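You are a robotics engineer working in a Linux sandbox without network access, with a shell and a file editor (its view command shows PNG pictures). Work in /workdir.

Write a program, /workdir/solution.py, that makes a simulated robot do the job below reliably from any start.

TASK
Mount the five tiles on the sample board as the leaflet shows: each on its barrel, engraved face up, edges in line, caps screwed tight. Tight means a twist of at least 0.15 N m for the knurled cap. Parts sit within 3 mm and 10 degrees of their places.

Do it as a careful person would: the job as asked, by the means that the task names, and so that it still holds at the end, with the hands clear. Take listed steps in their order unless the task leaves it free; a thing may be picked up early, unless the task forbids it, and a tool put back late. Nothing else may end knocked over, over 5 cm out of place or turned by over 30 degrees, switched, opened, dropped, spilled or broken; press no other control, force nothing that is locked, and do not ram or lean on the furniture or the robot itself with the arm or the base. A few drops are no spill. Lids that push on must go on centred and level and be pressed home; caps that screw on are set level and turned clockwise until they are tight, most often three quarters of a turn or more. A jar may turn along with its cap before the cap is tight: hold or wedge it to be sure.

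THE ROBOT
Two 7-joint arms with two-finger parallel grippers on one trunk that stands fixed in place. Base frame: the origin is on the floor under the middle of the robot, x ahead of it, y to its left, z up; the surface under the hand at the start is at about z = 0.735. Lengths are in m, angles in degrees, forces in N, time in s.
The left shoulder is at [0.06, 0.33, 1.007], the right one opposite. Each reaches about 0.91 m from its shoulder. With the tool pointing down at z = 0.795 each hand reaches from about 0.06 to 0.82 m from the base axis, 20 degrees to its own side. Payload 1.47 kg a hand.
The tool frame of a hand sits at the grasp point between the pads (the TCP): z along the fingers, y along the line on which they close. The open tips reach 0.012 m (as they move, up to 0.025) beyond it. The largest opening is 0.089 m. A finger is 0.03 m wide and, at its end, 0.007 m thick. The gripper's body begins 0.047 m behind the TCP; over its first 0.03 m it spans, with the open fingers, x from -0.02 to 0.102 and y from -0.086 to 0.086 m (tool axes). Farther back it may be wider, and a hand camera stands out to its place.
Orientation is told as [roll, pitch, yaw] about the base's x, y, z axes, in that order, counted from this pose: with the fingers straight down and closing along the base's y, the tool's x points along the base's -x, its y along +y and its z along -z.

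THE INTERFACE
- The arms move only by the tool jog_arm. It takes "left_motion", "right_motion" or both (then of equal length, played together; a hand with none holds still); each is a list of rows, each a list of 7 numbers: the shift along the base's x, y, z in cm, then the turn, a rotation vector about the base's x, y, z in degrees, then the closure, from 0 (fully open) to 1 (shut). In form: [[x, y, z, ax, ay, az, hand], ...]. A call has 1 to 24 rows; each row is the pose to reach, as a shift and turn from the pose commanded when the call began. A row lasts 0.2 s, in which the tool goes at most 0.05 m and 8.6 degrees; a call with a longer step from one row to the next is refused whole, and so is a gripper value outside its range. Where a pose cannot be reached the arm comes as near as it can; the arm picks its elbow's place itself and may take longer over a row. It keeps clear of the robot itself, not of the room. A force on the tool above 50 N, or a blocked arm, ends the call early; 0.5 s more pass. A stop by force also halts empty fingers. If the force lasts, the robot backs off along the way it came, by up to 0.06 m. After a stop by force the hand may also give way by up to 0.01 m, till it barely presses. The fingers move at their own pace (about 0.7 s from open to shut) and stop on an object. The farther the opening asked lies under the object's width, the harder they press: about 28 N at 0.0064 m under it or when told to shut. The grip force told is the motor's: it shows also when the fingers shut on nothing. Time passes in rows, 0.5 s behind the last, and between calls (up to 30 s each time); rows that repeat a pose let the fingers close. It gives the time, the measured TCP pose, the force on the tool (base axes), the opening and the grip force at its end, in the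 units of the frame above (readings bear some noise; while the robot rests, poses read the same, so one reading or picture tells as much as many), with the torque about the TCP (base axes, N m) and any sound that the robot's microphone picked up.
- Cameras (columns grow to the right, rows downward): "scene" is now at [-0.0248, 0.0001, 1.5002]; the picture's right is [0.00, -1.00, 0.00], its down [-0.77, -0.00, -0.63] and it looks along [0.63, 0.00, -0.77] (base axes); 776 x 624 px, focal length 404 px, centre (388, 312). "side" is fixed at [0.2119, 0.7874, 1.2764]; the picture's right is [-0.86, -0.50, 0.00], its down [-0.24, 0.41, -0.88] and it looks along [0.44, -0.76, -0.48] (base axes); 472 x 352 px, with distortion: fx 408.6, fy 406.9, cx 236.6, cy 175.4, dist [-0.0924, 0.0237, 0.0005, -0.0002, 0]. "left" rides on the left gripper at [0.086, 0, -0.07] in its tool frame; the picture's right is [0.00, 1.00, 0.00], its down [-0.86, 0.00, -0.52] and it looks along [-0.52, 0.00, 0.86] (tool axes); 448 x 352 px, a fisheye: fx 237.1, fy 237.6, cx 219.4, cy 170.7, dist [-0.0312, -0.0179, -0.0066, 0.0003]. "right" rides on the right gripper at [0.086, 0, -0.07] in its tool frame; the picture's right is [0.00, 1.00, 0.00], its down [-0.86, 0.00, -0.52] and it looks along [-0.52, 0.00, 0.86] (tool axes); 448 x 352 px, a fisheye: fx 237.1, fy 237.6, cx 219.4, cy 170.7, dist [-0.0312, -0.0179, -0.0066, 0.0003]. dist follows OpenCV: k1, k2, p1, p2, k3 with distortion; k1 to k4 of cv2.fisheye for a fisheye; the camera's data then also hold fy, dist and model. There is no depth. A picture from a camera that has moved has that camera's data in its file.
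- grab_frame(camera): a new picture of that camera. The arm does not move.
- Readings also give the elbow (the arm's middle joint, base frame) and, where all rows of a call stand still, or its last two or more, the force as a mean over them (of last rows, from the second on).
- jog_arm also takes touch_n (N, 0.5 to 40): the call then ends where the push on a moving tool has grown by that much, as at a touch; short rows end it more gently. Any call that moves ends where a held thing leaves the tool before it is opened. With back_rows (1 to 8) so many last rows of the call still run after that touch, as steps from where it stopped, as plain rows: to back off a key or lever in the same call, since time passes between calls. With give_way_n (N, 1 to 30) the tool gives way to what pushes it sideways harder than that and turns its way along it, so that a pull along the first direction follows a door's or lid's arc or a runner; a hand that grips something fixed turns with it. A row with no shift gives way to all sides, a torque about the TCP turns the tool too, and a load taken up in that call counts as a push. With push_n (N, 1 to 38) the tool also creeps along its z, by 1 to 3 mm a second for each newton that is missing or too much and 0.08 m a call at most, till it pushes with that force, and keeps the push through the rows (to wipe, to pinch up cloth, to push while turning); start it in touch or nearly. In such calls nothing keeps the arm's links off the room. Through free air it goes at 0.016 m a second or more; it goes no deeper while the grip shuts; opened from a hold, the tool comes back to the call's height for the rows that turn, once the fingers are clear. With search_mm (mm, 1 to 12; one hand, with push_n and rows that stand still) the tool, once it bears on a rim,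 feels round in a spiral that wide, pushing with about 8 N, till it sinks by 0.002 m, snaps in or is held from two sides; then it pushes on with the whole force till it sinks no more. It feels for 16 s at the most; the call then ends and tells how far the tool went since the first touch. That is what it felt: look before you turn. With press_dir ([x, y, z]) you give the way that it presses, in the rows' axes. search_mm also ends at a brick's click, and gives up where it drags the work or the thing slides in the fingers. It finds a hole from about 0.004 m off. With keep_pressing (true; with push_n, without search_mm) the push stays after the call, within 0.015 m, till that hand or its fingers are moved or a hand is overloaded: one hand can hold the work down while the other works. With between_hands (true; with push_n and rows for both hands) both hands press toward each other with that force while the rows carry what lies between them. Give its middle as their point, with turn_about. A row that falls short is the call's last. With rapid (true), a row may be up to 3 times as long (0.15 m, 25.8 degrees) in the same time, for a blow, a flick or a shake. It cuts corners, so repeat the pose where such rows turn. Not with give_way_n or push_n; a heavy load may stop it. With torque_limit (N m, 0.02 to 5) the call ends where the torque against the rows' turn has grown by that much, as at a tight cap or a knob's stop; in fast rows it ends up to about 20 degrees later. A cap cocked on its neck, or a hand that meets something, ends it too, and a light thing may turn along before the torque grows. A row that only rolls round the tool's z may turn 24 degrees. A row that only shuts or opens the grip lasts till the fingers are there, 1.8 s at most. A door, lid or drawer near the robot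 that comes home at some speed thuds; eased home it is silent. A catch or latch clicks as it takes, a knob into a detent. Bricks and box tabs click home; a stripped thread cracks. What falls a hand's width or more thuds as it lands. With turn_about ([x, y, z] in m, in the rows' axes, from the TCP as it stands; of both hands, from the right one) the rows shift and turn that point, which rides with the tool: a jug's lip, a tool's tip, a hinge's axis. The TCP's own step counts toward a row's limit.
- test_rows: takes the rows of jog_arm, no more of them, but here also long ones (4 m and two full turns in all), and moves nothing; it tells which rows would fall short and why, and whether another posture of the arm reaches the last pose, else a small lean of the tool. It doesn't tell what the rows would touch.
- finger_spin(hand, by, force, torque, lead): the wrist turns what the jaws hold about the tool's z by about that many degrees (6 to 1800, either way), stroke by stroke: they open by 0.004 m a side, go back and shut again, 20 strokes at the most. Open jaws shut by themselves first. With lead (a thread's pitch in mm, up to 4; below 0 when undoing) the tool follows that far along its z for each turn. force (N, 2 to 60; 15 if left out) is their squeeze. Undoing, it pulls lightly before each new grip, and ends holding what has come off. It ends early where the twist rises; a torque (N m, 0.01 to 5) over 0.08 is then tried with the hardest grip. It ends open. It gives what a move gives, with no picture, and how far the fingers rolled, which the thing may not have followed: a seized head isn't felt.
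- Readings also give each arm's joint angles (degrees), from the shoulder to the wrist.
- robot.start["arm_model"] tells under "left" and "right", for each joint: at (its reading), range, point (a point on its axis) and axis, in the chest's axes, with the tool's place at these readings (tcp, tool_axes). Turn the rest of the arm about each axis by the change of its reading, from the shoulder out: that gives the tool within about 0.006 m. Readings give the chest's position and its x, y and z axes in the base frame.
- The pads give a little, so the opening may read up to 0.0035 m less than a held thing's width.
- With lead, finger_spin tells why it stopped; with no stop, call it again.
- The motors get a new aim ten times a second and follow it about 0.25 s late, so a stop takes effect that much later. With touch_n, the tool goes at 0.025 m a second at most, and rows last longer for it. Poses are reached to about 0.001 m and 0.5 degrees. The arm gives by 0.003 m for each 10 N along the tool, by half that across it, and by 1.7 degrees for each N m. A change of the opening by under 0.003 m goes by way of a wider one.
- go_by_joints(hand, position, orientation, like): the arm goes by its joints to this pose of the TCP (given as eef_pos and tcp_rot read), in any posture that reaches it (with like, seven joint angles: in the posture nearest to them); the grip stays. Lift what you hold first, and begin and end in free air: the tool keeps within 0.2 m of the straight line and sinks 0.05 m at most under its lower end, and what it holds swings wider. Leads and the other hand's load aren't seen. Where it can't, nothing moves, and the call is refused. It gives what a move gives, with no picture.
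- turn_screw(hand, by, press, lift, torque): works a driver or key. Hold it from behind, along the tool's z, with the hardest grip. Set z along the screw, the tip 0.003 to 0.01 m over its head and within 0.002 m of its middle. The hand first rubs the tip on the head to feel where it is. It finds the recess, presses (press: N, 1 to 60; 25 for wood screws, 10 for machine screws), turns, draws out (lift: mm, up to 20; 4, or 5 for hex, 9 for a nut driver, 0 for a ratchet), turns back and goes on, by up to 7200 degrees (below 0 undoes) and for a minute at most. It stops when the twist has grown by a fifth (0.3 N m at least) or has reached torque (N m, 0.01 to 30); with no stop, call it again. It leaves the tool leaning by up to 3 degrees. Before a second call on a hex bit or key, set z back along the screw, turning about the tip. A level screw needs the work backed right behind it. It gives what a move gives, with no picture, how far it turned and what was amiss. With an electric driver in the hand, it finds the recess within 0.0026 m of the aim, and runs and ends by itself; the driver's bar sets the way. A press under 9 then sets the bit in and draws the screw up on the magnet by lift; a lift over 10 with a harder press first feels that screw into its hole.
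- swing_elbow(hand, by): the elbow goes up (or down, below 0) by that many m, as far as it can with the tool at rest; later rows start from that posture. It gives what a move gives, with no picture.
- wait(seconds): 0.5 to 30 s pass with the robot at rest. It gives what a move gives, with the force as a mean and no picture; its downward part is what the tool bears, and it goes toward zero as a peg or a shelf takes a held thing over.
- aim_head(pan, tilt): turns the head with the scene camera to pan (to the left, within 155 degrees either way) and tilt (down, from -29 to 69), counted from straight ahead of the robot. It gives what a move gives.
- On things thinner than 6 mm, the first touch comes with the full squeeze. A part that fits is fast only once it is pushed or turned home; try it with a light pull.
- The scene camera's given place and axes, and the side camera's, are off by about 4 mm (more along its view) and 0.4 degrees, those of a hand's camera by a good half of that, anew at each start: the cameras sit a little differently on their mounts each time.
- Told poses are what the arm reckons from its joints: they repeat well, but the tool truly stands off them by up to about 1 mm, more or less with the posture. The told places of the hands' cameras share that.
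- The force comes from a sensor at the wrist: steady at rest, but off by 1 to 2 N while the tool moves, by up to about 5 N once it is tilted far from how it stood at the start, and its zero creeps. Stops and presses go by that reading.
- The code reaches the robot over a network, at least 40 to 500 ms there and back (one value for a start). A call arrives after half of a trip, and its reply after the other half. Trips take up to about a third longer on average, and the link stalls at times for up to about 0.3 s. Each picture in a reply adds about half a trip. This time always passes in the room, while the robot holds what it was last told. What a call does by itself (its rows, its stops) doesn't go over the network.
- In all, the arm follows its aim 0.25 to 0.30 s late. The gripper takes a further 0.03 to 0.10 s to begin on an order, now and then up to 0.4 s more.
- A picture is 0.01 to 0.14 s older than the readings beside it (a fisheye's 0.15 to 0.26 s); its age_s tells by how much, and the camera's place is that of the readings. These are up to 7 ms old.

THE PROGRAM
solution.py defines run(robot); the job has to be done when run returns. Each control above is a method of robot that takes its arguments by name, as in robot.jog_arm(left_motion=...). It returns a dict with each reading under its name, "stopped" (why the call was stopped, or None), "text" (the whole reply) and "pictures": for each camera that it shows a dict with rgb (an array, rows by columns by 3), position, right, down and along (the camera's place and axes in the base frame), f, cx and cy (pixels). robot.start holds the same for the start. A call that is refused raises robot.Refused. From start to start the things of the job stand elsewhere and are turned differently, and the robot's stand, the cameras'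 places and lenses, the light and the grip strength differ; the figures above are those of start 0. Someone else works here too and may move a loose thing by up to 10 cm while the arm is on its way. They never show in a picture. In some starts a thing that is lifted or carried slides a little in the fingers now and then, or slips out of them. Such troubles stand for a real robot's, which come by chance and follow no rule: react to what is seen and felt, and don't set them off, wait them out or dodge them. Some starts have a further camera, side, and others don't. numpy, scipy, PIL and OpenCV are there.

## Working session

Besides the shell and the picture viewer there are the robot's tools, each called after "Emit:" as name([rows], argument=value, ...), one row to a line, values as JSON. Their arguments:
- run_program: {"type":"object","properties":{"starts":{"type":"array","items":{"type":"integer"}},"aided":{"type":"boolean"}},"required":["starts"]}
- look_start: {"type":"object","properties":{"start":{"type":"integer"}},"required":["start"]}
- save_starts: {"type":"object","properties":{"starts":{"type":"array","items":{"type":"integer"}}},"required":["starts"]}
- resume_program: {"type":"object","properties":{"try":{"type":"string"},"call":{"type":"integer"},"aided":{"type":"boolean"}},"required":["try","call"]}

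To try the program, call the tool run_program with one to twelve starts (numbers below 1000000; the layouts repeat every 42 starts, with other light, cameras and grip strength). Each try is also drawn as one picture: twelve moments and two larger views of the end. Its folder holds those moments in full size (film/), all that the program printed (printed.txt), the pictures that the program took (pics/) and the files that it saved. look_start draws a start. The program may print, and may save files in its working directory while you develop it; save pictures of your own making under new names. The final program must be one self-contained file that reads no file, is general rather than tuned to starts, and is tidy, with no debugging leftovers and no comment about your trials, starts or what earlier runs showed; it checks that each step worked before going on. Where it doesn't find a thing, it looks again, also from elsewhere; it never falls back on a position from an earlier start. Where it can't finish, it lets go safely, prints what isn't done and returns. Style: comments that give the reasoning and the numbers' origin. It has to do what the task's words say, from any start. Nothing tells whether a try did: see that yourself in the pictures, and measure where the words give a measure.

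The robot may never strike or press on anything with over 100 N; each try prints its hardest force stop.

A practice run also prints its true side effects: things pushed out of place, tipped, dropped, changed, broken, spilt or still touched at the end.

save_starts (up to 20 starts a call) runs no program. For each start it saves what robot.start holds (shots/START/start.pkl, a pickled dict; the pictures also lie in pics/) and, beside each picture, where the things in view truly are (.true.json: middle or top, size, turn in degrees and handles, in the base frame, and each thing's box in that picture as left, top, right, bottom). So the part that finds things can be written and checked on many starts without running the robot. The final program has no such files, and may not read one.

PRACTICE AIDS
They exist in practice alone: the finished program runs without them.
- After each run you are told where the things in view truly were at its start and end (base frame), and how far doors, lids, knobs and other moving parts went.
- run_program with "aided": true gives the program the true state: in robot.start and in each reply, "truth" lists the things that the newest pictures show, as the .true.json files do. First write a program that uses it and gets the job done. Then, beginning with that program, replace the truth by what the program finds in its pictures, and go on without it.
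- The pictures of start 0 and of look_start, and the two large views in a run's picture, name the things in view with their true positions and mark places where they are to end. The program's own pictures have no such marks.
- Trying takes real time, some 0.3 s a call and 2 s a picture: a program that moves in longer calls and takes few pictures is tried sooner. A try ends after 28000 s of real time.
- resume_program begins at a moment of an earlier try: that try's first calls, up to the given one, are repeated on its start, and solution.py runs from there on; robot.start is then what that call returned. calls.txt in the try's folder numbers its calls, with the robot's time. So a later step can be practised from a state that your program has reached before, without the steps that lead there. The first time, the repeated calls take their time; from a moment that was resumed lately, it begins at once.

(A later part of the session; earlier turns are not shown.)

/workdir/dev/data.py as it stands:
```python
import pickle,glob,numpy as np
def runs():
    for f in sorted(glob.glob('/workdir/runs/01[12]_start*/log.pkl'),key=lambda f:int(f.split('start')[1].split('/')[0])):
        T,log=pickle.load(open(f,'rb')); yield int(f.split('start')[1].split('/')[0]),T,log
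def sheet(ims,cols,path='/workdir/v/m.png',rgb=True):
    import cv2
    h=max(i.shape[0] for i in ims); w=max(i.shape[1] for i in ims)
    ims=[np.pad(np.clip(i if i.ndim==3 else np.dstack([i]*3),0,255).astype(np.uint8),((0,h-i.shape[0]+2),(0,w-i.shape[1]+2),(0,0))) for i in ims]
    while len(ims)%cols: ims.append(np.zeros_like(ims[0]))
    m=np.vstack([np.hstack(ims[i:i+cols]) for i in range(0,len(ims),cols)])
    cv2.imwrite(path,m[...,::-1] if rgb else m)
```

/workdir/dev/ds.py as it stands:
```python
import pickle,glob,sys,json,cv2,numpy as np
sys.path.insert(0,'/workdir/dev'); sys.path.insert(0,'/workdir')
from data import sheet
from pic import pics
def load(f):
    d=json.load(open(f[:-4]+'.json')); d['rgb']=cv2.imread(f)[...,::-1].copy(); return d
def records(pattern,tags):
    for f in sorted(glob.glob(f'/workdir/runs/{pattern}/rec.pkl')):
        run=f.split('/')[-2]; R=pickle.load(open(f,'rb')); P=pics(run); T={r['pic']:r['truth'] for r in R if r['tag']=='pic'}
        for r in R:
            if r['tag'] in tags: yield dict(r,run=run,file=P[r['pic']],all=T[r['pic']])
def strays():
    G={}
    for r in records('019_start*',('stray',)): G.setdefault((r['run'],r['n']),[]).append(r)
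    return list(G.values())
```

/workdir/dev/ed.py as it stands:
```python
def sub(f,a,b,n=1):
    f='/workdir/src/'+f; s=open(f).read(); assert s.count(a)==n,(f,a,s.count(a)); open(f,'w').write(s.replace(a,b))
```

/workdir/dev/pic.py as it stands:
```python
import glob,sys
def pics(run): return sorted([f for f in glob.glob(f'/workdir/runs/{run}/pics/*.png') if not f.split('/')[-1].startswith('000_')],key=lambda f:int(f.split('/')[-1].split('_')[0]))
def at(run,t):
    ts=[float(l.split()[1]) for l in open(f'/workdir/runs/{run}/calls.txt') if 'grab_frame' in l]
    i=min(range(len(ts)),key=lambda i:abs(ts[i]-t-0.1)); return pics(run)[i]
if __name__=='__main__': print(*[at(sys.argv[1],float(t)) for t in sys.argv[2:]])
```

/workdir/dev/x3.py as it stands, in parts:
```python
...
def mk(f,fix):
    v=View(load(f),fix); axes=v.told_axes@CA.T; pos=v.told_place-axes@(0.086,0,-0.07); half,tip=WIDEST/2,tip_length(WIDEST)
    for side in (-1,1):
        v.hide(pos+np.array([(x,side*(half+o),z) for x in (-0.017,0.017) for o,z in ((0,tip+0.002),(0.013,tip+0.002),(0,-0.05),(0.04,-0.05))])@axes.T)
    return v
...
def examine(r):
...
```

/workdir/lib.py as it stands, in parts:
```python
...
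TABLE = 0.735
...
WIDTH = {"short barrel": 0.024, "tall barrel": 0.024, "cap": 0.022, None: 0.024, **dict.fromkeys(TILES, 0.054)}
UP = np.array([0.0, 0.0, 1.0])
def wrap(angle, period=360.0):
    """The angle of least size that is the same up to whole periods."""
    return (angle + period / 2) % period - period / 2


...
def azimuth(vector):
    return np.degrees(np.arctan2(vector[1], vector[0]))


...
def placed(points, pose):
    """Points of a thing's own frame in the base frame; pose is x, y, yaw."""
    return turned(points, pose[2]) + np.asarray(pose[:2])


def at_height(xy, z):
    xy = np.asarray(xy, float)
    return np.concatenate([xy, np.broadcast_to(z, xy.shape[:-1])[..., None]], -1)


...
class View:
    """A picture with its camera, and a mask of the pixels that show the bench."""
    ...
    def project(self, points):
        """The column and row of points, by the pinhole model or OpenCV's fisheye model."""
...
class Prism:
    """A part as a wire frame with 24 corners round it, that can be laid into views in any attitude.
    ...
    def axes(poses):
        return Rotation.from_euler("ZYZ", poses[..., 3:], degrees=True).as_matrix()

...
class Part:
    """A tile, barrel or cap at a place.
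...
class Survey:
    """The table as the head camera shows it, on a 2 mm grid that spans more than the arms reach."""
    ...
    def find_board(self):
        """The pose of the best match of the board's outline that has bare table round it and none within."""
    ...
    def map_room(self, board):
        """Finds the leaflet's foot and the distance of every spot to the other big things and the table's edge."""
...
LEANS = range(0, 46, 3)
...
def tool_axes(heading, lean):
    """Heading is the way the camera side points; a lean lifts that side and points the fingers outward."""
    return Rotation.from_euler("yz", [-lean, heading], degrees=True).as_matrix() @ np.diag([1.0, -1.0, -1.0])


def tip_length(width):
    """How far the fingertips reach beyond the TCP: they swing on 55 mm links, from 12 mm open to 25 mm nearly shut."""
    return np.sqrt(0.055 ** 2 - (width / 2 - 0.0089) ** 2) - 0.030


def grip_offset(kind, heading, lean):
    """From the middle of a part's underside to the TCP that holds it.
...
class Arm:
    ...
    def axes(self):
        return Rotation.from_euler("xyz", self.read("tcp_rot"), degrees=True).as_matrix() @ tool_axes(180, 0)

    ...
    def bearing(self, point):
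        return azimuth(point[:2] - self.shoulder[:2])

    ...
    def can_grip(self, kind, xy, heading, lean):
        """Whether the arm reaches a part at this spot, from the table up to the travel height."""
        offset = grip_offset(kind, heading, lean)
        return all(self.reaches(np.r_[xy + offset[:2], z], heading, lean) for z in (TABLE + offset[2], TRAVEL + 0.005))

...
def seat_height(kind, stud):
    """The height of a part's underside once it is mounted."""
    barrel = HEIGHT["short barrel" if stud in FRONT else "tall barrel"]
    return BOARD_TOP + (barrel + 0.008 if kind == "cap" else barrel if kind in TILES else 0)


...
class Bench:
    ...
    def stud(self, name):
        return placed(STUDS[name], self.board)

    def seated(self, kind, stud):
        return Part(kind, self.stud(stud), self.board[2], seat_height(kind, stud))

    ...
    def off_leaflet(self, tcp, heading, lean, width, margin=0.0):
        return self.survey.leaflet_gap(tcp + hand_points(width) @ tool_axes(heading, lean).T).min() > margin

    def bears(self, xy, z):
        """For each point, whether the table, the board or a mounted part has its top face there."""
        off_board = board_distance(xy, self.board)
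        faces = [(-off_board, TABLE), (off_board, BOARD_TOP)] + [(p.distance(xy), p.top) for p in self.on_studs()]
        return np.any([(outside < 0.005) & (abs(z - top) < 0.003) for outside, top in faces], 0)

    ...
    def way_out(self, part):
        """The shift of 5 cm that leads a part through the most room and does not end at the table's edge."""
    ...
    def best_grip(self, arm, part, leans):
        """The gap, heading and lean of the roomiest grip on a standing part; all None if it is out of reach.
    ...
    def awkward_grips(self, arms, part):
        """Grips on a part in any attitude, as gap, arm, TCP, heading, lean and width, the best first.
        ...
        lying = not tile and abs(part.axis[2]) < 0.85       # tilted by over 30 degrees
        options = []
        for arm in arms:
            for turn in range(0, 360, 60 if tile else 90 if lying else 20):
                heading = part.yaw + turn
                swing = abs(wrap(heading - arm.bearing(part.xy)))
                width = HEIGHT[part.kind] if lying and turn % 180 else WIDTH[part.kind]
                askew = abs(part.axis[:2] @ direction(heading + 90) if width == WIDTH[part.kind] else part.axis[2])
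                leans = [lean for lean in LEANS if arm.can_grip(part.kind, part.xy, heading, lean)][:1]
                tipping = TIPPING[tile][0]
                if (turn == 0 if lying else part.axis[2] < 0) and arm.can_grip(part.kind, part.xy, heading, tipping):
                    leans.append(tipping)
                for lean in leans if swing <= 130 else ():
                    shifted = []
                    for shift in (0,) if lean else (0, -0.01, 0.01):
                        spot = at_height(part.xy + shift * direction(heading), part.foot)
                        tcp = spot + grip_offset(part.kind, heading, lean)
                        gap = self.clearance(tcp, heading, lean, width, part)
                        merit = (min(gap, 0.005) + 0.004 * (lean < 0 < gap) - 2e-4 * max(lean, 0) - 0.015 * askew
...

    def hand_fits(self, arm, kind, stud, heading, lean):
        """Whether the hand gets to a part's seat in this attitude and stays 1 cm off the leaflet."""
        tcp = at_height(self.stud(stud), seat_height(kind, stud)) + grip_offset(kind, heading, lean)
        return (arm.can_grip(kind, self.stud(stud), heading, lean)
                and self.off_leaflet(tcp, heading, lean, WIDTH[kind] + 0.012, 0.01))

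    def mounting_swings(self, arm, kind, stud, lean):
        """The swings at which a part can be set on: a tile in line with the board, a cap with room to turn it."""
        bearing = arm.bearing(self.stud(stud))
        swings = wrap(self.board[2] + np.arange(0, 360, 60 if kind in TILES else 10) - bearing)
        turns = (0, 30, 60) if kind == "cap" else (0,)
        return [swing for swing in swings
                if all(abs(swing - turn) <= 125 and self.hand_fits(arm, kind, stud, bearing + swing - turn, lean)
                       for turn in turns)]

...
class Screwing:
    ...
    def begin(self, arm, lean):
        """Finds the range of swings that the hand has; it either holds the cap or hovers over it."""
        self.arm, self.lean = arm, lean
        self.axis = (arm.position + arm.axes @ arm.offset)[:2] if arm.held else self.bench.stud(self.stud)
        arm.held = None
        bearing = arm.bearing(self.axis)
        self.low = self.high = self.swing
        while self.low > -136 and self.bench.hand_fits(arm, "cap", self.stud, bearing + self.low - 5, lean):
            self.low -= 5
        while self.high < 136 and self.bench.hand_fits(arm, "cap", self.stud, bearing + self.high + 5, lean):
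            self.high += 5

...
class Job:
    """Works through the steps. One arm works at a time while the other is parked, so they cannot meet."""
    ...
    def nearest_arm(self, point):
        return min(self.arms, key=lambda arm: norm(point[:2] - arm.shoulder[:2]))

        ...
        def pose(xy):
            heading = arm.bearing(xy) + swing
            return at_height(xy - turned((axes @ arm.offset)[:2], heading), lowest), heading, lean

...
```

```bash
cd /workdir/dev; cat > y5.py <<'E'
"""planning for parts at the leaflet's foot"""
from ds import *
import lib
from lib import *
lib.dbg=lambda *a:None
for run in ('027_start257','027_start252','027_start260'):
    P=[p for p in pics(run) if p.endswith('scene.png')]
    class R: start=pickle.load(open('/workdir/shots/0/start.pkl','rb'))
    job=Job(R()); b=job.bench; sv=Survey(View(load(P[0]))); b.board=sv.find_board(); sv.map_room(b.board); b.survey=sv
    print(run,'leaflet',np.round(sv.leaflet,3))
    for kind,axis in (('cap',UP),('cap',-UP),('cap',np.array([0,1.,0])),('tall barrel',np.array([0,1.,0])),('red',UP)):
      for side in (-0.15,0,0.15):
        r=0.027 if kind=='red' else 0.011
        xy=placed((-r,side),sv.leaflet); p=Part(kind,xy,sv.leaflet[2]+90 ,axis=axis); arm=job.nearest_arm(xy)
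        g=b.best_grip(arm,p,LEANS); aw=b.awkward_grips(job.arms,p); way=b.way_out(p)
        heading=arm.bearing(xy)+wrap(azimuth(way)-arm.bearing(xy),180); tips=at_height(xy+0.15*way,TABLE)
        L=[lean for lean in LEANS if arm.can_grip(kind,xy+way/2,heading,lean) and b.off_leaflet(tips-tool_axes(heading,lean)@(-0.015*(lean>0),0,tip_length(0)),heading,lean,0)]
        print('  ',kind,axis,np.round(xy,2),arm.side,'best',g[0] is not None and (round(g[0]*1e3,1),round(wrap(g[1]-arm.bearing(xy))),g[2]),'awk',[(round(a[0]*1e3),round(a[3]),a[4]) for a in aw[:3]],'way',round(azimuth(way)),'drag leans',L[:1])
E
python3 y5.py
```

```text
027_start257 leaflet [0.83  0.084 3.971]
   cap [0. 0. 1.] [ 0.83 -0.07] right best (np.float64(-0.0), -10, 39) awk [(-6, 354, 30), (-5, 334, 45), (-8, 334, 39)] way 180 drag leans [36]
   cap [0. 0. 1.] [0.82 0.08] left best (np.float64(-0.1), 20, 36) awk [(1, 374, 45), (-5, 394, 45), (-8, 394, 39)] way 180 drag leans [36]
   cap [0. 0. 1.] [0.81 0.23] left best (np.float64(0.2), 10, 36) awk [(-14, 294, 21), (-15, 414, 24), (-25, 314, 15)] way 180 drag leans [36]
   cap [-0. -0. -1.] [ 0.83 -0.07] right best (np.float64(-0.0), -10, 39) awk [(-6, 354, 30), (-5, 334, 45), (-8, 334, 39)] way 180 drag leans [36]
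   cap [-0. -0. -1.] [0.82 0.08] left best (np.float64(-0.1), 20, 36) awk [(1, 374, 45), (-5, 394, 45), (-8, 394, 39)] way 180 drag leans [36]
   cap [-0. -0. -1.] [0.81 0.23] left best (np.float64(0.2), 10, 36) awk [(-14, 294, 21), (-15, 414, 24), (-25, 314, 15)] way 180 drag leans [36]
   cap [0. 1. 0.] [ 0.83 -0.07] right best (np.float64(-0.0), -10, 39) awk [(-9, 364, 27)] way 180 drag leans [36]
   cap [0. 1. 0.] [0.82 0.08] left best (np.float64(-0.1), 20, 36) awk [(-16, 364, 24)] way 180 drag leans [36]
   cap [0. 1. 0.] [0.81 0.23] left best (np.float64(0.2), 10, 36) awk [(-44, 364, 12)] way 180 drag leans [36]
   tall barrel [0. 1. 0.] [ 0.83 -0.07] right best (np.float64(0.0), -10, 39) awk [(-9, 364, 27)] way 180 drag leans [36]
   tall barrel [0. 1. 0.] [0.82 0.08] left best (np.float64(0.0), 20, 36) awk [(-16, 364, 24)] way 180 drag leans [36]
   tall barrel [0. 1. 0.] [0.81 0.23] left best (np.float64(0.3), 10, 36) awk [(-44, 364, 12)] way 180 drag leans [36]
   red [0. 0. 1.] [ 0.81 -0.07] right best (np.float64(4.4), -45, 45) awk [(2, 334, 39), (0, 334, 33), (-5, 394, 24)] way 180 drag leans [27]
   red [0. 0. 1.] [0.8  0.08] left best (np.float64(3.2), -8, 42) awk [(2, 394, 39), (0, 394, 33), (-18, 334, 18)] way 180 drag leans [27]
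   red [0. 0. 1.] [0.79 0.23] left best (np.float64(-0.4), -18, 33) awk [(-35, 334, 9), (-35, 394, 9)] way 180 drag leans [27]
027_start252 leaflet [ 0.882  0.144 -8.411]
   cap [0. 0. 1.] [ 0.85 -0.  ] right best (np.float64(-1.0), -20, 42) awk [(1, 362, 45), (-1, 342, 42), (-6, 322, 42)] way 165 drag leans [45]
   cap [0. 0. 1.] [0.87 0.15] left best (np.float64(2.8), 0, 45) awk [(-4, 342, 33), (-4, 362, 33), (-6, 382, 42)] way 165 drag leans [36]
   cap [0. 0. 1.] [0.89 0.29] left best (np.float64(2.9), -10, 45) awk [(-4, 362, 33), (-4, 342, 33), (-6, 322, 42)] way 165 drag leans [36]
   cap [-0. -0. -1.] [ 0.85 -0.  ] right best (np.float64(-1.0), -20, 42) awk [(1, 362, 45), (-1, 342, 42), (-6, 322, 42)] way 165 drag leans [45]
   cap [-0. -0. -1.] [0.87 0.15] left best (np.float64(2.8), 0, 45) awk [(-4, 342, 33), (-4, 362, 33), (-6, 382, 42)] way 165 drag leans [36]
   cap [-0. -0. -1.] [0.89 0.29] left best (np.float64(2.9), -10, 45) awk [(-4, 362, 33), (-4, 342, 33), (-6, 322, 42)] way 165 drag leans [36]
   cap [0. 1. 0.] [ 0.85 -0.  ] right best (np.float64(-1.0), -20, 42) awk [(3, 352, 42)] way 165 drag leans [45]
   cap [0. 1. 0.] [0.87 0.15] left best (np.float64(2.8), 0, 45) awk [(-1, 352, 33)] way 165 drag leans [36]
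   cap [0. 1. 0.] [0.89 0.29] left best (np.float64(2.9), -10, 45) awk [(-1, 352, 33)] way 165 drag leans [36]
   tall barrel [0. 1. 0.] [ 0.85 -0.  ] right best (np.float64(-1.1), -20, 42) awk [(4, 352, 42)] way 165 drag leans [45]
   tall barrel [0. 1. 0.] [0.87 0.15] left best (np.float64(2.8), 0, 45) awk [(0, 352, 33)] way 165 drag leans [36]
   tall barrel [0. 1. 0.] [0.89 0.29] left best (np.float64(3.0), -10, 45) awk [(0, 352, 33)] way 165 drag leans [36]
   red [0. 0. 1.] [ 0.83 -0.  ] right best (np.float64(0.8), -1, 36) awk [(1, 382, 36), (1, 322, 36)] way 165 drag leans [39]
   red [0. 0. 1.] [0.86 0.15] left best (np.float64(4.4), 34, 45) awk [(0, 382, 33), (-2, 322, 30)] way 165 drag leans [27]
   red [0. 0. 1.] [0.88 0.3 ] left best (np.float64(3.2), 24, 42) awk [(1, 322, 36), (-2, 382, 30)] way 165 drag leans [27]
027_start260 leaflet [ 0.874  0.178 -9.741]
   cap [0. 0. 1.] [0.84 0.03] left best (np.float64(4.1), 10, 45) awk [(-3, 360, 36), (-4, 340, 33), (-6, 380, 42)] way 165 drag leans [36]
   cap [0. 0. 1.] [0.86 0.18] left best (np.float64(1.6), 0, 39) awk [(-10, 320, 33), (-10, 380, 33), (-12, 340, 27)] way 165 drag leans [36]
   cap [0. 0. 1.] [0.89 0.33] left best (np.float64(3.1), -10, 42) awk [(-4, 340, 33), (-6, 360, 30), (-6, 320, 42)] way 165 drag leans [36]
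   cap [-0. -0. -1.] [0.84 0.03] left best (np.float64(4.1), 10, 45) awk [(-3, 360, 36), (-4, 340, 33), (-6, 380, 42)] way 165 drag leans [36]
   cap [-0. -0. -1.] [0.86 0.18] left best (np.float64(1.6), 0, 39) awk [(-10, 320, 33), (-10, 380, 33), (-12, 340, 27)] way 165 drag leans [36]
   cap [-0. -0. -1.] [0.89 0.33] left best (np.float64(3.1), -10, 42) awk [(-4, 340, 33), (-6, 360, 30), (-6, 320, 42)] way 165 drag leans [36]
   cap [0. 1. 0.] [0.84 0.03] left best (np.float64(4.1), 10, 45) awk [(-1, 350, 33)] way 165 drag leans [36]
   cap [0. 1. 0.] [0.86 0.18] left best (np.float64(1.6), 0, 39) awk [(-9, 350, 27)] way 165 drag leans [36]
   cap [0. 1. 0.] [0.89 0.33] left best (np.float64(3.1), -10, 42) awk [(-2, 350, 30)] way 165 drag leans [36]
   tall barrel [0. 1. 0.] [0.84 0.03] left best (np.float64(4.2), 10, 45) awk [(0, 350, 33)] way 165 drag leans [36]
   tall barrel [0. 1. 0.] [0.86 0.18] left best (np.float64(1.7), 0, 39) awk [(-9, 350, 27)] way 165 drag leans [36]
   tall barrel [0. 1. 0.] [0.89 0.33] left best (np.float64(3.2), -10, 42) awk [(-1, 350, 30)] way 165 drag leans [36]
   red [0. 0. 1.] [0.82 0.03] left best (np.float64(3.2), -19, 42) awk [(2, 380, 39), (1, 380, 36), (-2, 320, 30)] way 135 drag leans [27]
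   red [0. 0. 1.] [0.85 0.18] left best (np.float64(2.0), -29, 39) awk [(-3, 320, 27), (-3, 380, 27)] way 165 drag leans [27]
   red [0. 0. 1.] [0.87 0.33] left best (np.float64(2.0), 20, 39) awk [(1, 320, 36), (-3, 380, 27)] way 165 drag leans [27]
```

```bash
cd /workdir/dev && python3 - <<'E'
from ed import sub
sub('e_bench.py','''    def hand_fits(self, arm, kind, stud, heading, lean):
        """Whether the hand gets to a part's seat in this attitude and stays 1 cm off the leaflet."""
        tcp = at_height(self.stud(stud), seat_height(kind, stud)) + grip_offset(kind, heading, lean)
        return (arm.can_grip(kind, self.stud(stud), heading, lean)
                and self.off_leaflet(tcp, heading, lean, WIDTH[kind] + 0.012, 0.01))

''','')
sub('e_bench.py','''    def bears(self, xy, z):
''','''    def hand_fits(self, arm, part, heading, lean, margin=0.01):
        """Whether the hand gets to a part in this attitude and stays so far off the leaflet."""
        tcp = at_height(part.xy, part.foot) + grip_offset(part.kind, heading, lean)
        return (arm.can_grip(part.kind, part.xy, heading, lean)
                and self.off_leaflet(tcp, heading, lean, WIDTH[part.kind] + 0.012, margin))

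    def bears(self, xy, z):
''')
sub('e_bench.py','''        bearing = arm.bearing(self.stud(stud))
        swings = wrap(self.board[2]''','''        part, bearing = self.seated(kind, stud), arm.bearing(self.stud(stud))
        swings = wrap(self.board[2]''')
sub('e_bench.py','''self.hand_fits(arm, kind, stud, bearing + swing - turn, lean)''','''self.hand_fits(arm, part, bearing + swing - turn, lean)''')
sub('f_screw.py','''        bearing = arm.bearing(self.axis)
        self.low''','''        cap, bearing = self.bench.seated("cap", self.stud), arm.bearing(self.axis)
        self.low''')
sub('f_screw.py','''hand_fits(arm, "cap", self.stud, bearing + self.low''','''hand_fits(arm, cap, bearing + self.low''')
sub('f_screw.py','''hand_fits(arm, "cap", self.stud, bearing + self.high''','''hand_fits(arm, cap, bearing + self.high''')
sub('e_bench.py','''                leans = [lean for lean in LEANS if arm.can_grip(part.kind, part.xy, heading, lean)][:1]
''','''                leans = [lean for lean in LEANS if self.hand_fits(arm, part, heading, lean, 0)][:1]
''')
sub('e_bench.py','''and arm.can_grip(part.kind, part.xy, heading, tipping):''','''and self.hand_fits(arm, part, heading, tipping):''')
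E
cd ..; grep -n hand_fits src/*.py dev/hook0.py; cp lib.py /tmp/lib_keep.py; sh build.sh; cd dev; python3 y5.py | cut -c1-170 | head -34;  wc -l /tmp/y4?.txt
```

```text
src/e_bench.py:64:    def hand_fits(self, arm, part, heading, lean, margin=0.01):
src/e_bench.py:141:                leans = [lean for lean in LEANS if self.hand_fits(arm, part, heading, lean, 0)][:1]
src/e_bench.py:143:                if (turn == 0 if lying else part.axis[2] < 0) and self.hand_fits(arm, part, heading, tipping):
src/e_bench.py:178:                if all(abs(swing - turn) <= 125 and self.hand_fits(arm, part, bearing + swing - turn, lean)
src/f_screw.py:29:        while self.low > -136 and self.bench.hand_fits(arm, cap, bearing + self.low - 5, lean):
src/f_screw.py:31:        while self.high < 136 and self.bench.hand_fits(arm, cap, bearing + self.high + 5, lean):
027_start257 leaflet [0.83  0.084 3.971]
   cap [0. 0. 1.] [ 0.83 -0.07] right best (np.float64(-0.0), -10, 39) awk [(1, 374, 45), (1, 354, 45)] way 180 drag leans [36]
   cap [0. 0. 1.] [0.82 0.08] left best (np.float64(-0.1), 20, 36) awk [(1, 354, 45), (1, 374, 45), (1, 374, 45)] way 180 drag leans [36]
   cap [0. 0. 1.] [0.81 0.23] left best (np.float64(0.2), 10, 36) awk [(1, 354, 45), (1, 374, 45)] way 180 drag leans [36]
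   cap [-0. -0. -1.] [ 0.83 -0.07] right best (np.float64(-0.0), -10, 39) awk [(1, 374, 45), (1, 354, 45)] way 180 drag leans [36]
   cap [-0. -0. -1.] [0.82 0.08] left best (np.float64(-0.1), 20, 36) awk [(1, 354, 45), (1, 374, 45), (1, 374, 45)] way 180 drag leans [36]
   cap [-0. -0. -1.] [0.81 0.23] left best (np.float64(0.2), 10, 36) awk [(1, 354, 45), (1, 374, 45)] way 180 drag leans [36]
   cap [0. 1. 0.] [ 0.83 -0.07] right best (np.float64(-0.0), -10, 39) awk [(0, 364, 36)] way 180 drag leans [36]
   cap [0. 1. 0.] [0.82 0.08] left best (np.float64(-0.1), 20, 36) awk [(0, 364, 36)] way 180 drag leans [36]
   cap [0. 1. 0.] [0.81 0.23] left best (np.float64(0.2), 10, 36) awk [(0, 364, 36)] way 180 drag leans [36]
   tall barrel [0. 1. 0.] [ 0.83 -0.07] right best (np.float64(0.0), -10, 39) awk [(1, 364, 36)] way 180 drag leans [36]
   tall barrel [0. 1. 0.] [0.82 0.08] left best (np.float64(0.0), 20, 36) awk [(1, 364, 36)] way 180 drag leans [36]
   tall barrel [0. 1. 0.] [0.81 0.23] left best (np.float64(0.3), 10, 36) awk [(1, 364, 36)] way 180 drag leans [36]
   red [0. 0. 1.] [ 0.81 -0.07] right best (np.float64(4.4), -45, 45) awk [(2, 334, 39), (1, 394, 36), (1, 334, 36)] way 180 drag leans [27]
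   red [0. 0. 1.] [0.8  0.08] left best (np.float64(3.2), -8, 42) awk [(2, 394, 39), (1, 334, 36), (1, 394, 36)] way 180 drag leans [27]
   red [0. 0. 1.] [0.79 0.23] left best (np.float64(-0.4), -18, 33) awk [(1, 334, 36), (1, 394, 36)] way 180 drag leans [27]
027_start252 leaflet [ 0.882  0.144 -8.411]
   cap [0. 0. 1.] [ 0.85 -0.  ] right best (np.float64(-1.0), -20, 42) awk [(1, 342, 45), (1, 362, 45)] way 165 drag leans [45]
   cap [0. 0. 1.] [0.87 0.15] left best (np.float64(2.8), 0, 45) awk [(1, 342, 45), (1, 362, 45)] way 165 drag leans [36]
   cap [0. 0. 1.] [0.89 0.29] left best (np.float64(2.9), -10, 45) awk [(1, 362, 45), (1, 342, 45)] way 165 drag leans [36]
   cap [-0. -0. -1.] [ 0.85 -0.  ] right best (np.float64(-1.0), -20, 42) awk [(1, 342, 45), (1, 362, 45)] way 165 drag leans [45]
   cap [-0. -0. -1.] [0.87 0.15] left best (np.float64(2.8), 0, 45) awk [(1, 342, 45), (1, 362, 45)] way 165 drag leans [36]
   cap [-0. -0. -1.] [0.89 0.29] left best (np.float64(2.9), -10, 45) awk [(1, 362, 45), (1, 342, 45)] way 165 drag leans [36]
   cap [0. 1. 0.] [ 0.85 -0.  ] right best (np.float64(-1.0), -20, 42) awk [(3, 352, 42)] way 165 drag leans [45]
   cap [0. 1. 0.] [0.87 0.15] left best (np.float64(2.8), 0, 45) awk [(0, 352, 36)] way 165 drag leans [36]
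   cap [0. 1. 0.] [0.89 0.29] left best (np.float64(2.9), -10, 45) awk [(0, 352, 36)] way 165 drag leans [36]
   tall barrel [0. 1. 0.] [ 0.85 -0.  ] right best (np.float64(-1.1), -20, 42) awk [(4, 352, 42)] way 165 drag leans [45]
   tall barrel [0. 1. 0.] [0.87 0.15] left best (np.float64(2.8), 0, 45) awk [(1, 352, 36)] way 165 drag leans [36]
   tall barrel [0. 1. 0.] [0.89 0.29] left best (np.float64(3.0), -10, 45) awk [(1, 352, 36)] way 165 drag leans [36]
   red [0. 0. 1.] [ 0.83 -0.  ] right best (np.float64(0.8), -1, 36) awk [(1, 382, 36), (1, 322, 36)] way 165 drag leans [39]
   red [0. 0. 1.] [0.86 0.15] left best (np.float64(4.4), 34, 45) awk [(1, 322, 36), (1, 382, 36)] way 165 drag leans [27]
   red [0. 0. 1.] [0.88 0.3 ] left best (np.float64(3.2), 24, 42) awk [(1, 382, 36), (1, 322, 36)] way 165 drag leans [27]
027_start260 leaflet [ 0.874  0.178 -9.741]
   cap [0. 0. 1.] [0.84 0.03] left best (np.float64(4.1), 10, 45) awk [(1, 340, 45), (1, 360, 45)] way 165 drag leans [36]
  205 /tmp/y4a.txt
  205 /tmp/y4b.txt
  410 total
```

```bash
sleep 575; wc -l /tmp/y4?.txt; pgrep -f y4.py
```

```text
  301 /tmp/y4a.txt
  399 /tmp/y4b.txt
  700 total
10510
```

```bash
sleep 420; pgrep -f y4.py; cd /tmp; cat > an.py <<'E'
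import re,numpy as np
rows=[]
for f in ('/tmp/y4a.txt','/tmp/y4b.txt'):
    for l in open(f):
        p=l.split()
        if len(p)<13 or p[3]!='|': continue
        rows.append((p[0],p[1],p[2],float(p[4]),p[5],float(p[6]),float(p[9]),p[10],float(p[11]),l.strip()))
for kind in ('cap','short','tall'):
    R=[r for r in rows if r[2]==kind and not (r[0]=='025_start205' and kind=='cap')]
    for name,i in (('old',3),('new',6)):
        t=np.array([r[i] for r in R if r[i+1]=='*']); f=np.array([r[i] for r in R if r[i+1]=='_'])
        print(kind,name,'true',len(t),'hist',np.histogram(t,[0,.32,.34,.36,.38,.40,.42,.46,.5,1])[0],'false',len(f),np.histogram(f,[0,.32,.34,.36,.38,.40,.42,.46,.5,1])[0])
print()
for r in rows:
    if (r[7]=='_' and r[6]>=0.35 and r[0]!='025_start205') or (r[4]=='*' and r[6]<r[3]-0.03) or (r[7]=='*' and r[6]<0.42): print(r[9][:150])
E
python3 an.py
```

```text
cap old true 110 hist [13  1  4  2  0  6  8 17 59] false 388 [143  71  67  57  23  11   9   4   3]
cap new true 115 hist [17  1  4  3  1  6  8 17 58] false 383 [225  73  41  18   7  10   3   3   3]
short old true 28 hist [ 2  0  0  0  3  6  0  0 17] false 117 [85  4  7  1  3  2  8  6  1]
short new true 28 hist [ 2  0  0  1  2  6  0  0 17] false 117 [87  5  5  2  2  4  5  6  1]
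tall old true 25 hist [ 1  0  0  0  0  0  0  0 24] false 64 [34  5  5  4  4  7  4  1  0]
tall new true 26 hist [ 1  0  0  0  0  0  0  0 25] false 63 [43  4  6  3  4  1  2  0  0]

027_start257 1067 cap | 0.41 _ 0.757 90 | 0.41 _ 0.757 90 T []
027_start257 1459 cap | 0.36 _ 0.793 90 | 0.36 _ 0.763 90 T []
027_start257 1470 cap | 0.40 _ 0.760 90 | 0.40 _ 0.760 90 T []
027_start257 1549 cap | 0.40 _ 0.757 90 | 0.40 _ 0.757 90 T []
027_start257 1568 cap | 0.46 _ 0.762 90 | 0.46 _ 0.761 90 T []
027_start257 2010 cap | 0.40 _ 0.763 90 | 0.40 _ 0.763 90 T []
027_start257 2022 cap | 0.39 _ 0.758 90 | 0.39 _ 0.758 90 T []
027_start257 2095 cap | 0.40 _ 0.763 90 | 0.40 _ 0.757 90 T []
027_start257 2115 cap | 0.45 _ 0.762 90 | 0.45 _ 0.762 90 T []
026_start222 195 short | 0.48 _ 0.746 90 | 0.48 _ 0.746 90 T []
026_start222 234 short | 0.43 _ 0.746 90 | 0.43 _ 0.746 90 T []
026_start222 273 short | 0.44 _ 0.746 90 | 0.43 _ 0.746 90 T []
026_start222 286 short | 0.39 * 0.742  0 | 0.39 * 0.743  0 T []
026_start222 424 tall | 0.44 _ 0.746 90 | 0.44 _ 0.745 90 T []
026_start222 877 cap | 0.57 _ 0.742 15 | 0.48 _ 0.744 43 T []
026_start222 1256 cap | 0.25 _ 0.746 90 | 0.25 * 0.742  0 T []
026_start223 157 short | 0.49 _ 0.746 90 | 0.48 _ 0.746 90 T []
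026_start223 200 short | 0.47 _ 0.746 90 | 0.49 _ 0.746 90 T []
026_start223 241 short | 0.43 _ 0.746 90 | 0.43 _ 0.746 90 T []
026_start223 281 short | 0.45 _ 0.746 90 | 0.45 _ 0.746 90 T []
026_start223 324 short | 0.46 _ 0.746 90 | 0.47 _ 0.746 90 T []
026_start223 332 short | 0.36 _ 0.739  0 | 0.35 _ 0.740  0 T []
026_start223 953 cap | 0.39 _ 0.738  0 | 0.38 _ 0.739  0 T []
026_start223 1238 cap | 0.38 _ 0.738  0 | 0.38 _ 0.738  0 T []
026_start224 168 short | 0.39 * 0.763 90 | 0.39 * 0.763 90 T [([-9, -21], 0.761, 90)]
026_start224 1014 short | 0.41 * 0.764 90 | 0.41 * 0.764 90 T [([-18, -22], 0.761, 90), ([0, -10], 0.776, 10)]
026_start224 1118 short | 0.47 _ 0.746 90 | 0.47 _ 0.746 90 T []
026_start224 1210 short | 0.40 * 0.763 90 | 0.40 * 0.763 90 T [([-19, -22], 0.761, 90), ([0, -10], 0.776, 10)]
026_start224 1399 short | 0.40 * 0.764 90 | 0.40 * 0.763 90 T [([-18, -22], 0.761, 90), ([0, -10], 0.776, 10)]
026_start224 1589 short | 0.41 * 0.764 90 | 0.37 * 0.778 18 T [([-19, -22], 0.761, 90), ([-1, -10], 0.776, 10)]
026_start224 1792 short | 0.40 * 0.764 90 | 0.40 * 0.764 90 T [([-18, -21], 0.761, 90), ([0, -10], 0.776, 10)]
026_start224 1991 short | 0.41 * 0.764 90 | 0.40 * 0.764 90 T [([-18, -22], 0.761, 90), ([0, -10], 0.776, 10)]
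026_start225 1035 cap | 0.40 * 0.778  0 | 0.40 * 0.778  0 T [([-125, -27], 0.778, 0)]
026_start225 1440 cap | 0.35 * 0.782 90 | 0.35 * 0.782 90 T [([-124, -28], 0.782, 90)]
026_start225 1546 cap | 0.35 _ 0.743 90 | 0.35 _ 0.744 90 T []
026_start225 1631 cap | 0.33 * 0.780 90 | 0.32 * 0.781 90 T [([-124, -28], 0.782, 90)]
026_start225 1725 cap | 0.39 _ 0.746 90 | 0.34 * 0.783 90 T [([-124, -28], 0.782, 90)]
026_start225 2062 cap | 0.34 * 0.782 90 | 0.34 * 0.782 90 T [([-124, -28], 0.782, 90)]
026_start225 2153 cap | 0.31 _ 0.757 90 | 0.37 * 0.783 90 T [([-124, -28], 0.782, 90)]
026_start225 2314 cap | 0.34 * 0.779 90 | 0.34 * 0.779 90 T [([-124, -28], 0.782, 90)]
026_start226 206 short | 0.42 _ 0.762 90 | 0.41 _ 0.761 90 T []
026_start226 212 short | 0.43 _ 0.759 90 | 0.43 _ 0.759 90 T []
026_start226 237 short | 0.40 _ 0.760 90 | 0.40 _ 0.759 90 T []
026_start226 825 cap | 0.46 _ 0.738  0 | 0.37 _ 0.738  0 T []
026_start226 859 cap | 0.45 _ 0.738  0 | 0.36 _ 0.738  0 T []
026_start226 896 cap | 0.45 _ 0.738  0 | 0.37 _ 0.738  0 T []
026_start226 1013 cap | 0.47 _ 0.738  0 | 0.35 _ 0.738  0 T []
026_start226 1049 cap | 0.44 _ 0.738  0 | 0.36 _ 0.738  0 T []
026_start226 1093 cap | 0.45 _ 0.738  0 | 0.37 _ 0.738  0 T []
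026_start226 1099 cap | 0.35 _ 0.763 90 | 0.35 _ 0.762 90 T []
026_start226 1186 cap | 0.42 _ 0.738  0 | 0.36 _ 0.738  0 T []
026_start226 1219 cap | 0.41 _ 0.738  0 | 0.36 _ 0.738  0 T []
026_start226 1346 cap | 0.31 _ 0.744 90 | 0.35 _ 0.763 90 T []
026_start226 1381 cap | 0.38 _ 0.793 90 | 0.37 _ 0.762 90 T []
026_start227 259 tall | 0.31 _ 0.758 41 | 0.35 _ 0.753 38 T []
026_start229 1091 cap | 0.25 _ 0.744 90 | 0.25 * 0.744  0 T []
026_start231 350 tall | 0.27 * 0.747 90 | 0.27 * 0.748 90 T []
026_start231 855 cap | 0.36 * 0.780  0 | 0.36 * 0.780  0 T [([-124, 9], 0.778, 0)]
026_start231 863 cap | 0.37 _ 0.757 90 | 0.36 _ 0.757 90 T []
026_start231 880 cap | 0.38 _ 0.759 90 | 0.38 _ 0.758 90 T []
026_start231 1254 cap | 0.35 * 0.762 90 | 0.30 * 0.763 90 T [([-77, -5], 0.76, 90)]
026_start231 1263 cap | 0.37 _ 0.757 90 | 0.37 _ 0.757 90 T [([-77, -5], 0.76, 90)]
026_start231 1280 cap | 0.38 _ 0.757 90 | 0.38 _ 0.758 90 T []
026_start232 263 tall | 0.33 _ 0.758 90 | 0.35 _ 0.746 90 T []
026_start232 1109 cap | 0.36 _ 0.757 90 | 0.35 _ 0.757 90 T []
026_start232 1182 cap | 0.35 _ 0.745 90 | 0.35 _ 0.744 90 T []
025_start186 86 short | 0.65 _ 0.744  4 | 0.65 _ 0.742  8 T []
025_start186 748 cap | 0.47 _ 0.747 -4 | 0.41 _ 0.751  8 T []
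025_start186 771 cap | 0.25 * 0.746 90 | 0.25 * 0.745 90 T []
025_start188 1038 cap | 0.38 _ 0.761 90 | 0.38 _ 0.762 90 T []
025_start188 1229 cap | 0.36 _ 0.779 23 | 0.35 _ 0.779 23 T []
025_start188 1275 cap | 0.39 _ 0.760 90 | 0.45 _ 0.757 90 T []
025_start188 1781 cap | 0.25 * 0.741  0 | 0.25 * 0.742  0 T []
025_start191 988 cap | 0.25 * 0.743  0 | 0.25 * 0.743  0 T []
025_start191 1080 cap | 0.25 * 0.740  0 | 0.25 * 0.741  0 T []
025_start191 1101 cap | 0.40 _ 0.763 90 | 0.40 _ 0.762 90 T []
025_start191 1327 cap | 0.25 * 0.747 90 | 0.25 * 0.739  0 T []
025_start201 177 short | 0.25 * 0.741  0 | 0.25 * 0.741  0 T []
025_start201 342 tall | 0.39 _ 0.746 90 | 0.39 _ 0.746 90 T []
025_start201 957 cap | 0.25 * 0.738  0 | 0.25 * 0.742  0 T []
025_start201 965 cap | 0.41 * 0.777  0 | 0.41 * 0.777  0 T [([-3, -30], 0.778, 0)]
025_start201 1390 cap | 0.37 _ 0.794 90 | 0.35 _ 0.758 90 T []
025_start203 230 short | 0.31 _ 0.750 90 | 0.26 * 0.744 90 T []
025_start203 832 cap | 0.36 * 0.755  0 | 0.37 * 0.755  0 T [([84, -40], 0.756, 0)]
025_start203 885 cap | 0.42 _ 0.738  0 | 0.35 _ 0.738  0 T []
025_start204 142 short | 0.25 * 0.742  0 | 0.40 _ 0.764 20 T []
025_start204 782 cap | 0.25 * 0.742  0 | 0.25 * 0.742  0 T []
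025_start204 896 cap | 0.25 * 0.748 90 | 0.25 * 0.743  0 T []
025_start205 775 cap | 0.25 * 0.742  0 | 0.25 * 0.743  0 T []
025_start205 828 cap | 0.25 * 0.738  0 | 0.25 * 0.747 90 T []
025_start205 906 cap | 0.30 _ 0.799 58 | 0.25 * 0.743  0 T []
025_start205 965 cap | 0.25 * 0.743  0 | 0.25 * 0.746 90 T []
025_start206 270 tall | 0.44 _ 0.745 90 | 0.44 _ 0.746 90 T []
025_start206 333 tall | 0.41 _ 0.747 90 | 0.38 _ 0.749 90 T []
024_start186 228 tall | 0.37 _ 0.746 90 | 0.36 _ 0.758 35 T []
024_start186 739 cap | 0.40 _ 0.745 47 | 0.48 _ 0.741 11 T []
024_start186 763 cap | 0.25 * 0.744  0 | 0.25 * 0.742  0 T []
024_start188 168 short | 0.35 _ 0.758 90 | 0.36 _ 0.758 90 T []
024_start188 1011 cap | 0.25 * 0.745 90 | 0.25 * 0.738  0 T []
024_start188 1232 cap | 0.55 _ 0.746 90 | 0.55 _ 0.746 90 T []
024_start188 1348 cap | 0.36 _ 0.757 90 | 0.36 _ 0.757 90 T []
024_start188 1361 cap | 0.36 _ 0.761 90 | 0.36 _ 0.759 90 T []
024_start191 1012 cap | 0.36 _ 0.782 90 | 0.35 _ 0.781 90 T []
024_start191 1204 cap | 0.41 _ 0.763 90 | 0.41 _ 0.762 90 T []
024_start191 1303 cap | 0.25 * 0.739  0 | 0.25 * 0.739  0 T []
024_start192 195 short | 0.38 _ 0.745 90 | 0.39 _ 0.746 90 T []
024_start192 915 cap | 0.64 _ 0.739  8 | 0.63 _ 0.740 13 T []
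024_start192 1038 cap | 0.36 _ 0.757 90 | 0.36 _ 0.757 90 T []
024_start194 68 short | 0.39 * 0.759 90 | 0.40 * 0.758 90 T [([-132, -65], 0.756, 180)]
024_start194 253 tall | 0.48 _ 0.747 90 | 0.37 _ 0.747 90 T []
024_start194 270 tall | 0.44 _ 0.745 90 | 0.38 _ 0.744 90 T []
024_start194 306 tall | 0.41 _ 0.746 90 | 0.37 _ 0.746 90 T []
024_start194 840 cap | 0.36 _ 0.752  0 | 0.36 _ 0.752  0 T []
024_start197 68 short | 0.41 _ 0.758 90 | 0.41 _ 0.758 90 T []
024_start198 151 short | 0.38 _ 0.746 90 | 0.38 _ 0.746 90 T []
024_start198 187 short | 0.35 _ 0.761 90 | 0.36 _ 0.762 90 T []
024_start198 1035 cap | 0.28 * 0.741  0 | 0.28 * 0.741  0 T []
024_start198 1303 cap | 0.25 * 0.745 90 | 0.25 * 0.743  0 T []
024_start200 161 short | 0.48 _ 0.746 90 | 0.48 _ 0.746 90 T []
024_start200 1150 cap | 0.55 * 0.739  0 | 0.55 _ 0.739  0 T [([-67, -140], 0.746, 90)]
024_start201 345 tall | 0.41 _ 0.746 90 | 0.40 _ 0.746 90 T []
024_start202 661 cap | 0.40 _ 0.763 90 | 0.39 _ 0.763 90 T [([-151, -43], 0.76, 90)]
024_start202 682 cap | 0.40 * 0.759 90 | 0.40 * 0.760 90 T [([-151, -43], 0.76, 90)]
024_start202 916 cap | 0.40 * 0.759 90 | 0.40 * 0.759 90 T [([-152, -44], 0.76, 90)]
024_start202 994 cap | 0.41 * 0.761 90 | 0.40 * 0.758  0 T [([-152, -45], 0.76, 90)]
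024_start202 1104 cap | 0.35 _ 0.788  0 | 0.38 * 0.759 90 T [([-152, -43], 0.76, 90)]
024_start203 730 cap | 0.36 _ 0.747 90 | 0.36 _ 0.746 90 T []
024_start203 739 cap | 0.42 _ 0.793 90 | 0.42 _ 0.788 90 T []
024_start203 794 cap | 0.35 _ 0.746 90 | 0.35 _ 0.746 90 T []
024_start203 801 cap | 0.41 _ 0.789 90 | 0.40 _ 0.788 90 T []
024_start203 839 cap | 0.37 _ 0.746 90 | 0.35 _ 0.763 90 T []
024_start203 847 cap | 0.42 _ 0.793 90 | 0.41 _ 0.793 90 T []
024_start203 873 cap | 0.36 _ 0.746 90 | 0.36 _ 0.746 90 T []
024_start203 882 cap | 0.37 _ 0.788 90 | 0.37 _ 0.773 53 T []
024_start203 1035 cap | 0.41 * 0.747 90 | 0.41 * 0.747 90 T [([83, -88], 0.746, 90)]
024_start203 1384 cap | 0.33 _ 0.793 90 | 0.30 * 0.748 90 T [([84, -88], 0.746, 90)]
```

```bash
cd /workdir/dev; cat > y6.py <<'E'
from x3 import *
ims=[]
for a in sys.argv[1:]:
  pat,t=a.split(':')
  for r in records(pat,('examine',)):
    if round(r['t'])==int(t):
        s,l=examine(r); P=pics(r['run']); x=l[0]; pose=np.r_[x[4],x[5]]; pr=Prism(r['kind']); row=[]
        pts=pose[:3]+pr.corners[[0,2]].reshape(-1,3)@pr.axes(pose).T
        for k in range(r['n']):
            v=mk(P[r['pic']-k],r['fix']); uv=v.project(pts); c=uv.mean(0).astype(int)
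            im=cv2.copyMakeBorder(v.rgb.astype(np.uint8)[...,::-1],200,200,200,200,cv2.BORDER_CONSTANT); c=np.clip(c,-100,(540,440))
            im=cv2.resize(im[c[1]+160:c[1]+240,c[0]+160:c[0]+240],None,fx=3,fy=3)
            for p in (uv-c+40+0.5)*3: cv2.circle(im,tuple(p.astype(int)),1,(0,255,0),-1)
            row.append(im)
        while len(row)<3: row.append(row[0]*0)
        im=np.hstack(row); cv2.putText(im,'%s %s %.2f'%(a,r['kind'],x[3]),(3,14),0,0.5,(0,255,255)); ims.append(im)
if len(ims)%2: ims.append(ims[0]*0)
cv2.imwrite('/tmp/a.png',np.vstack([np.hstack(ims[i:i+2]) for i in range(0,len(ims),2)]))
E
python3 y6.py 027_start257:{1067,1470,1549,1568,2010,2115} 026_start222:195 026_start226:{206,212} 025_start191:1101
```

```text
(no output)
```

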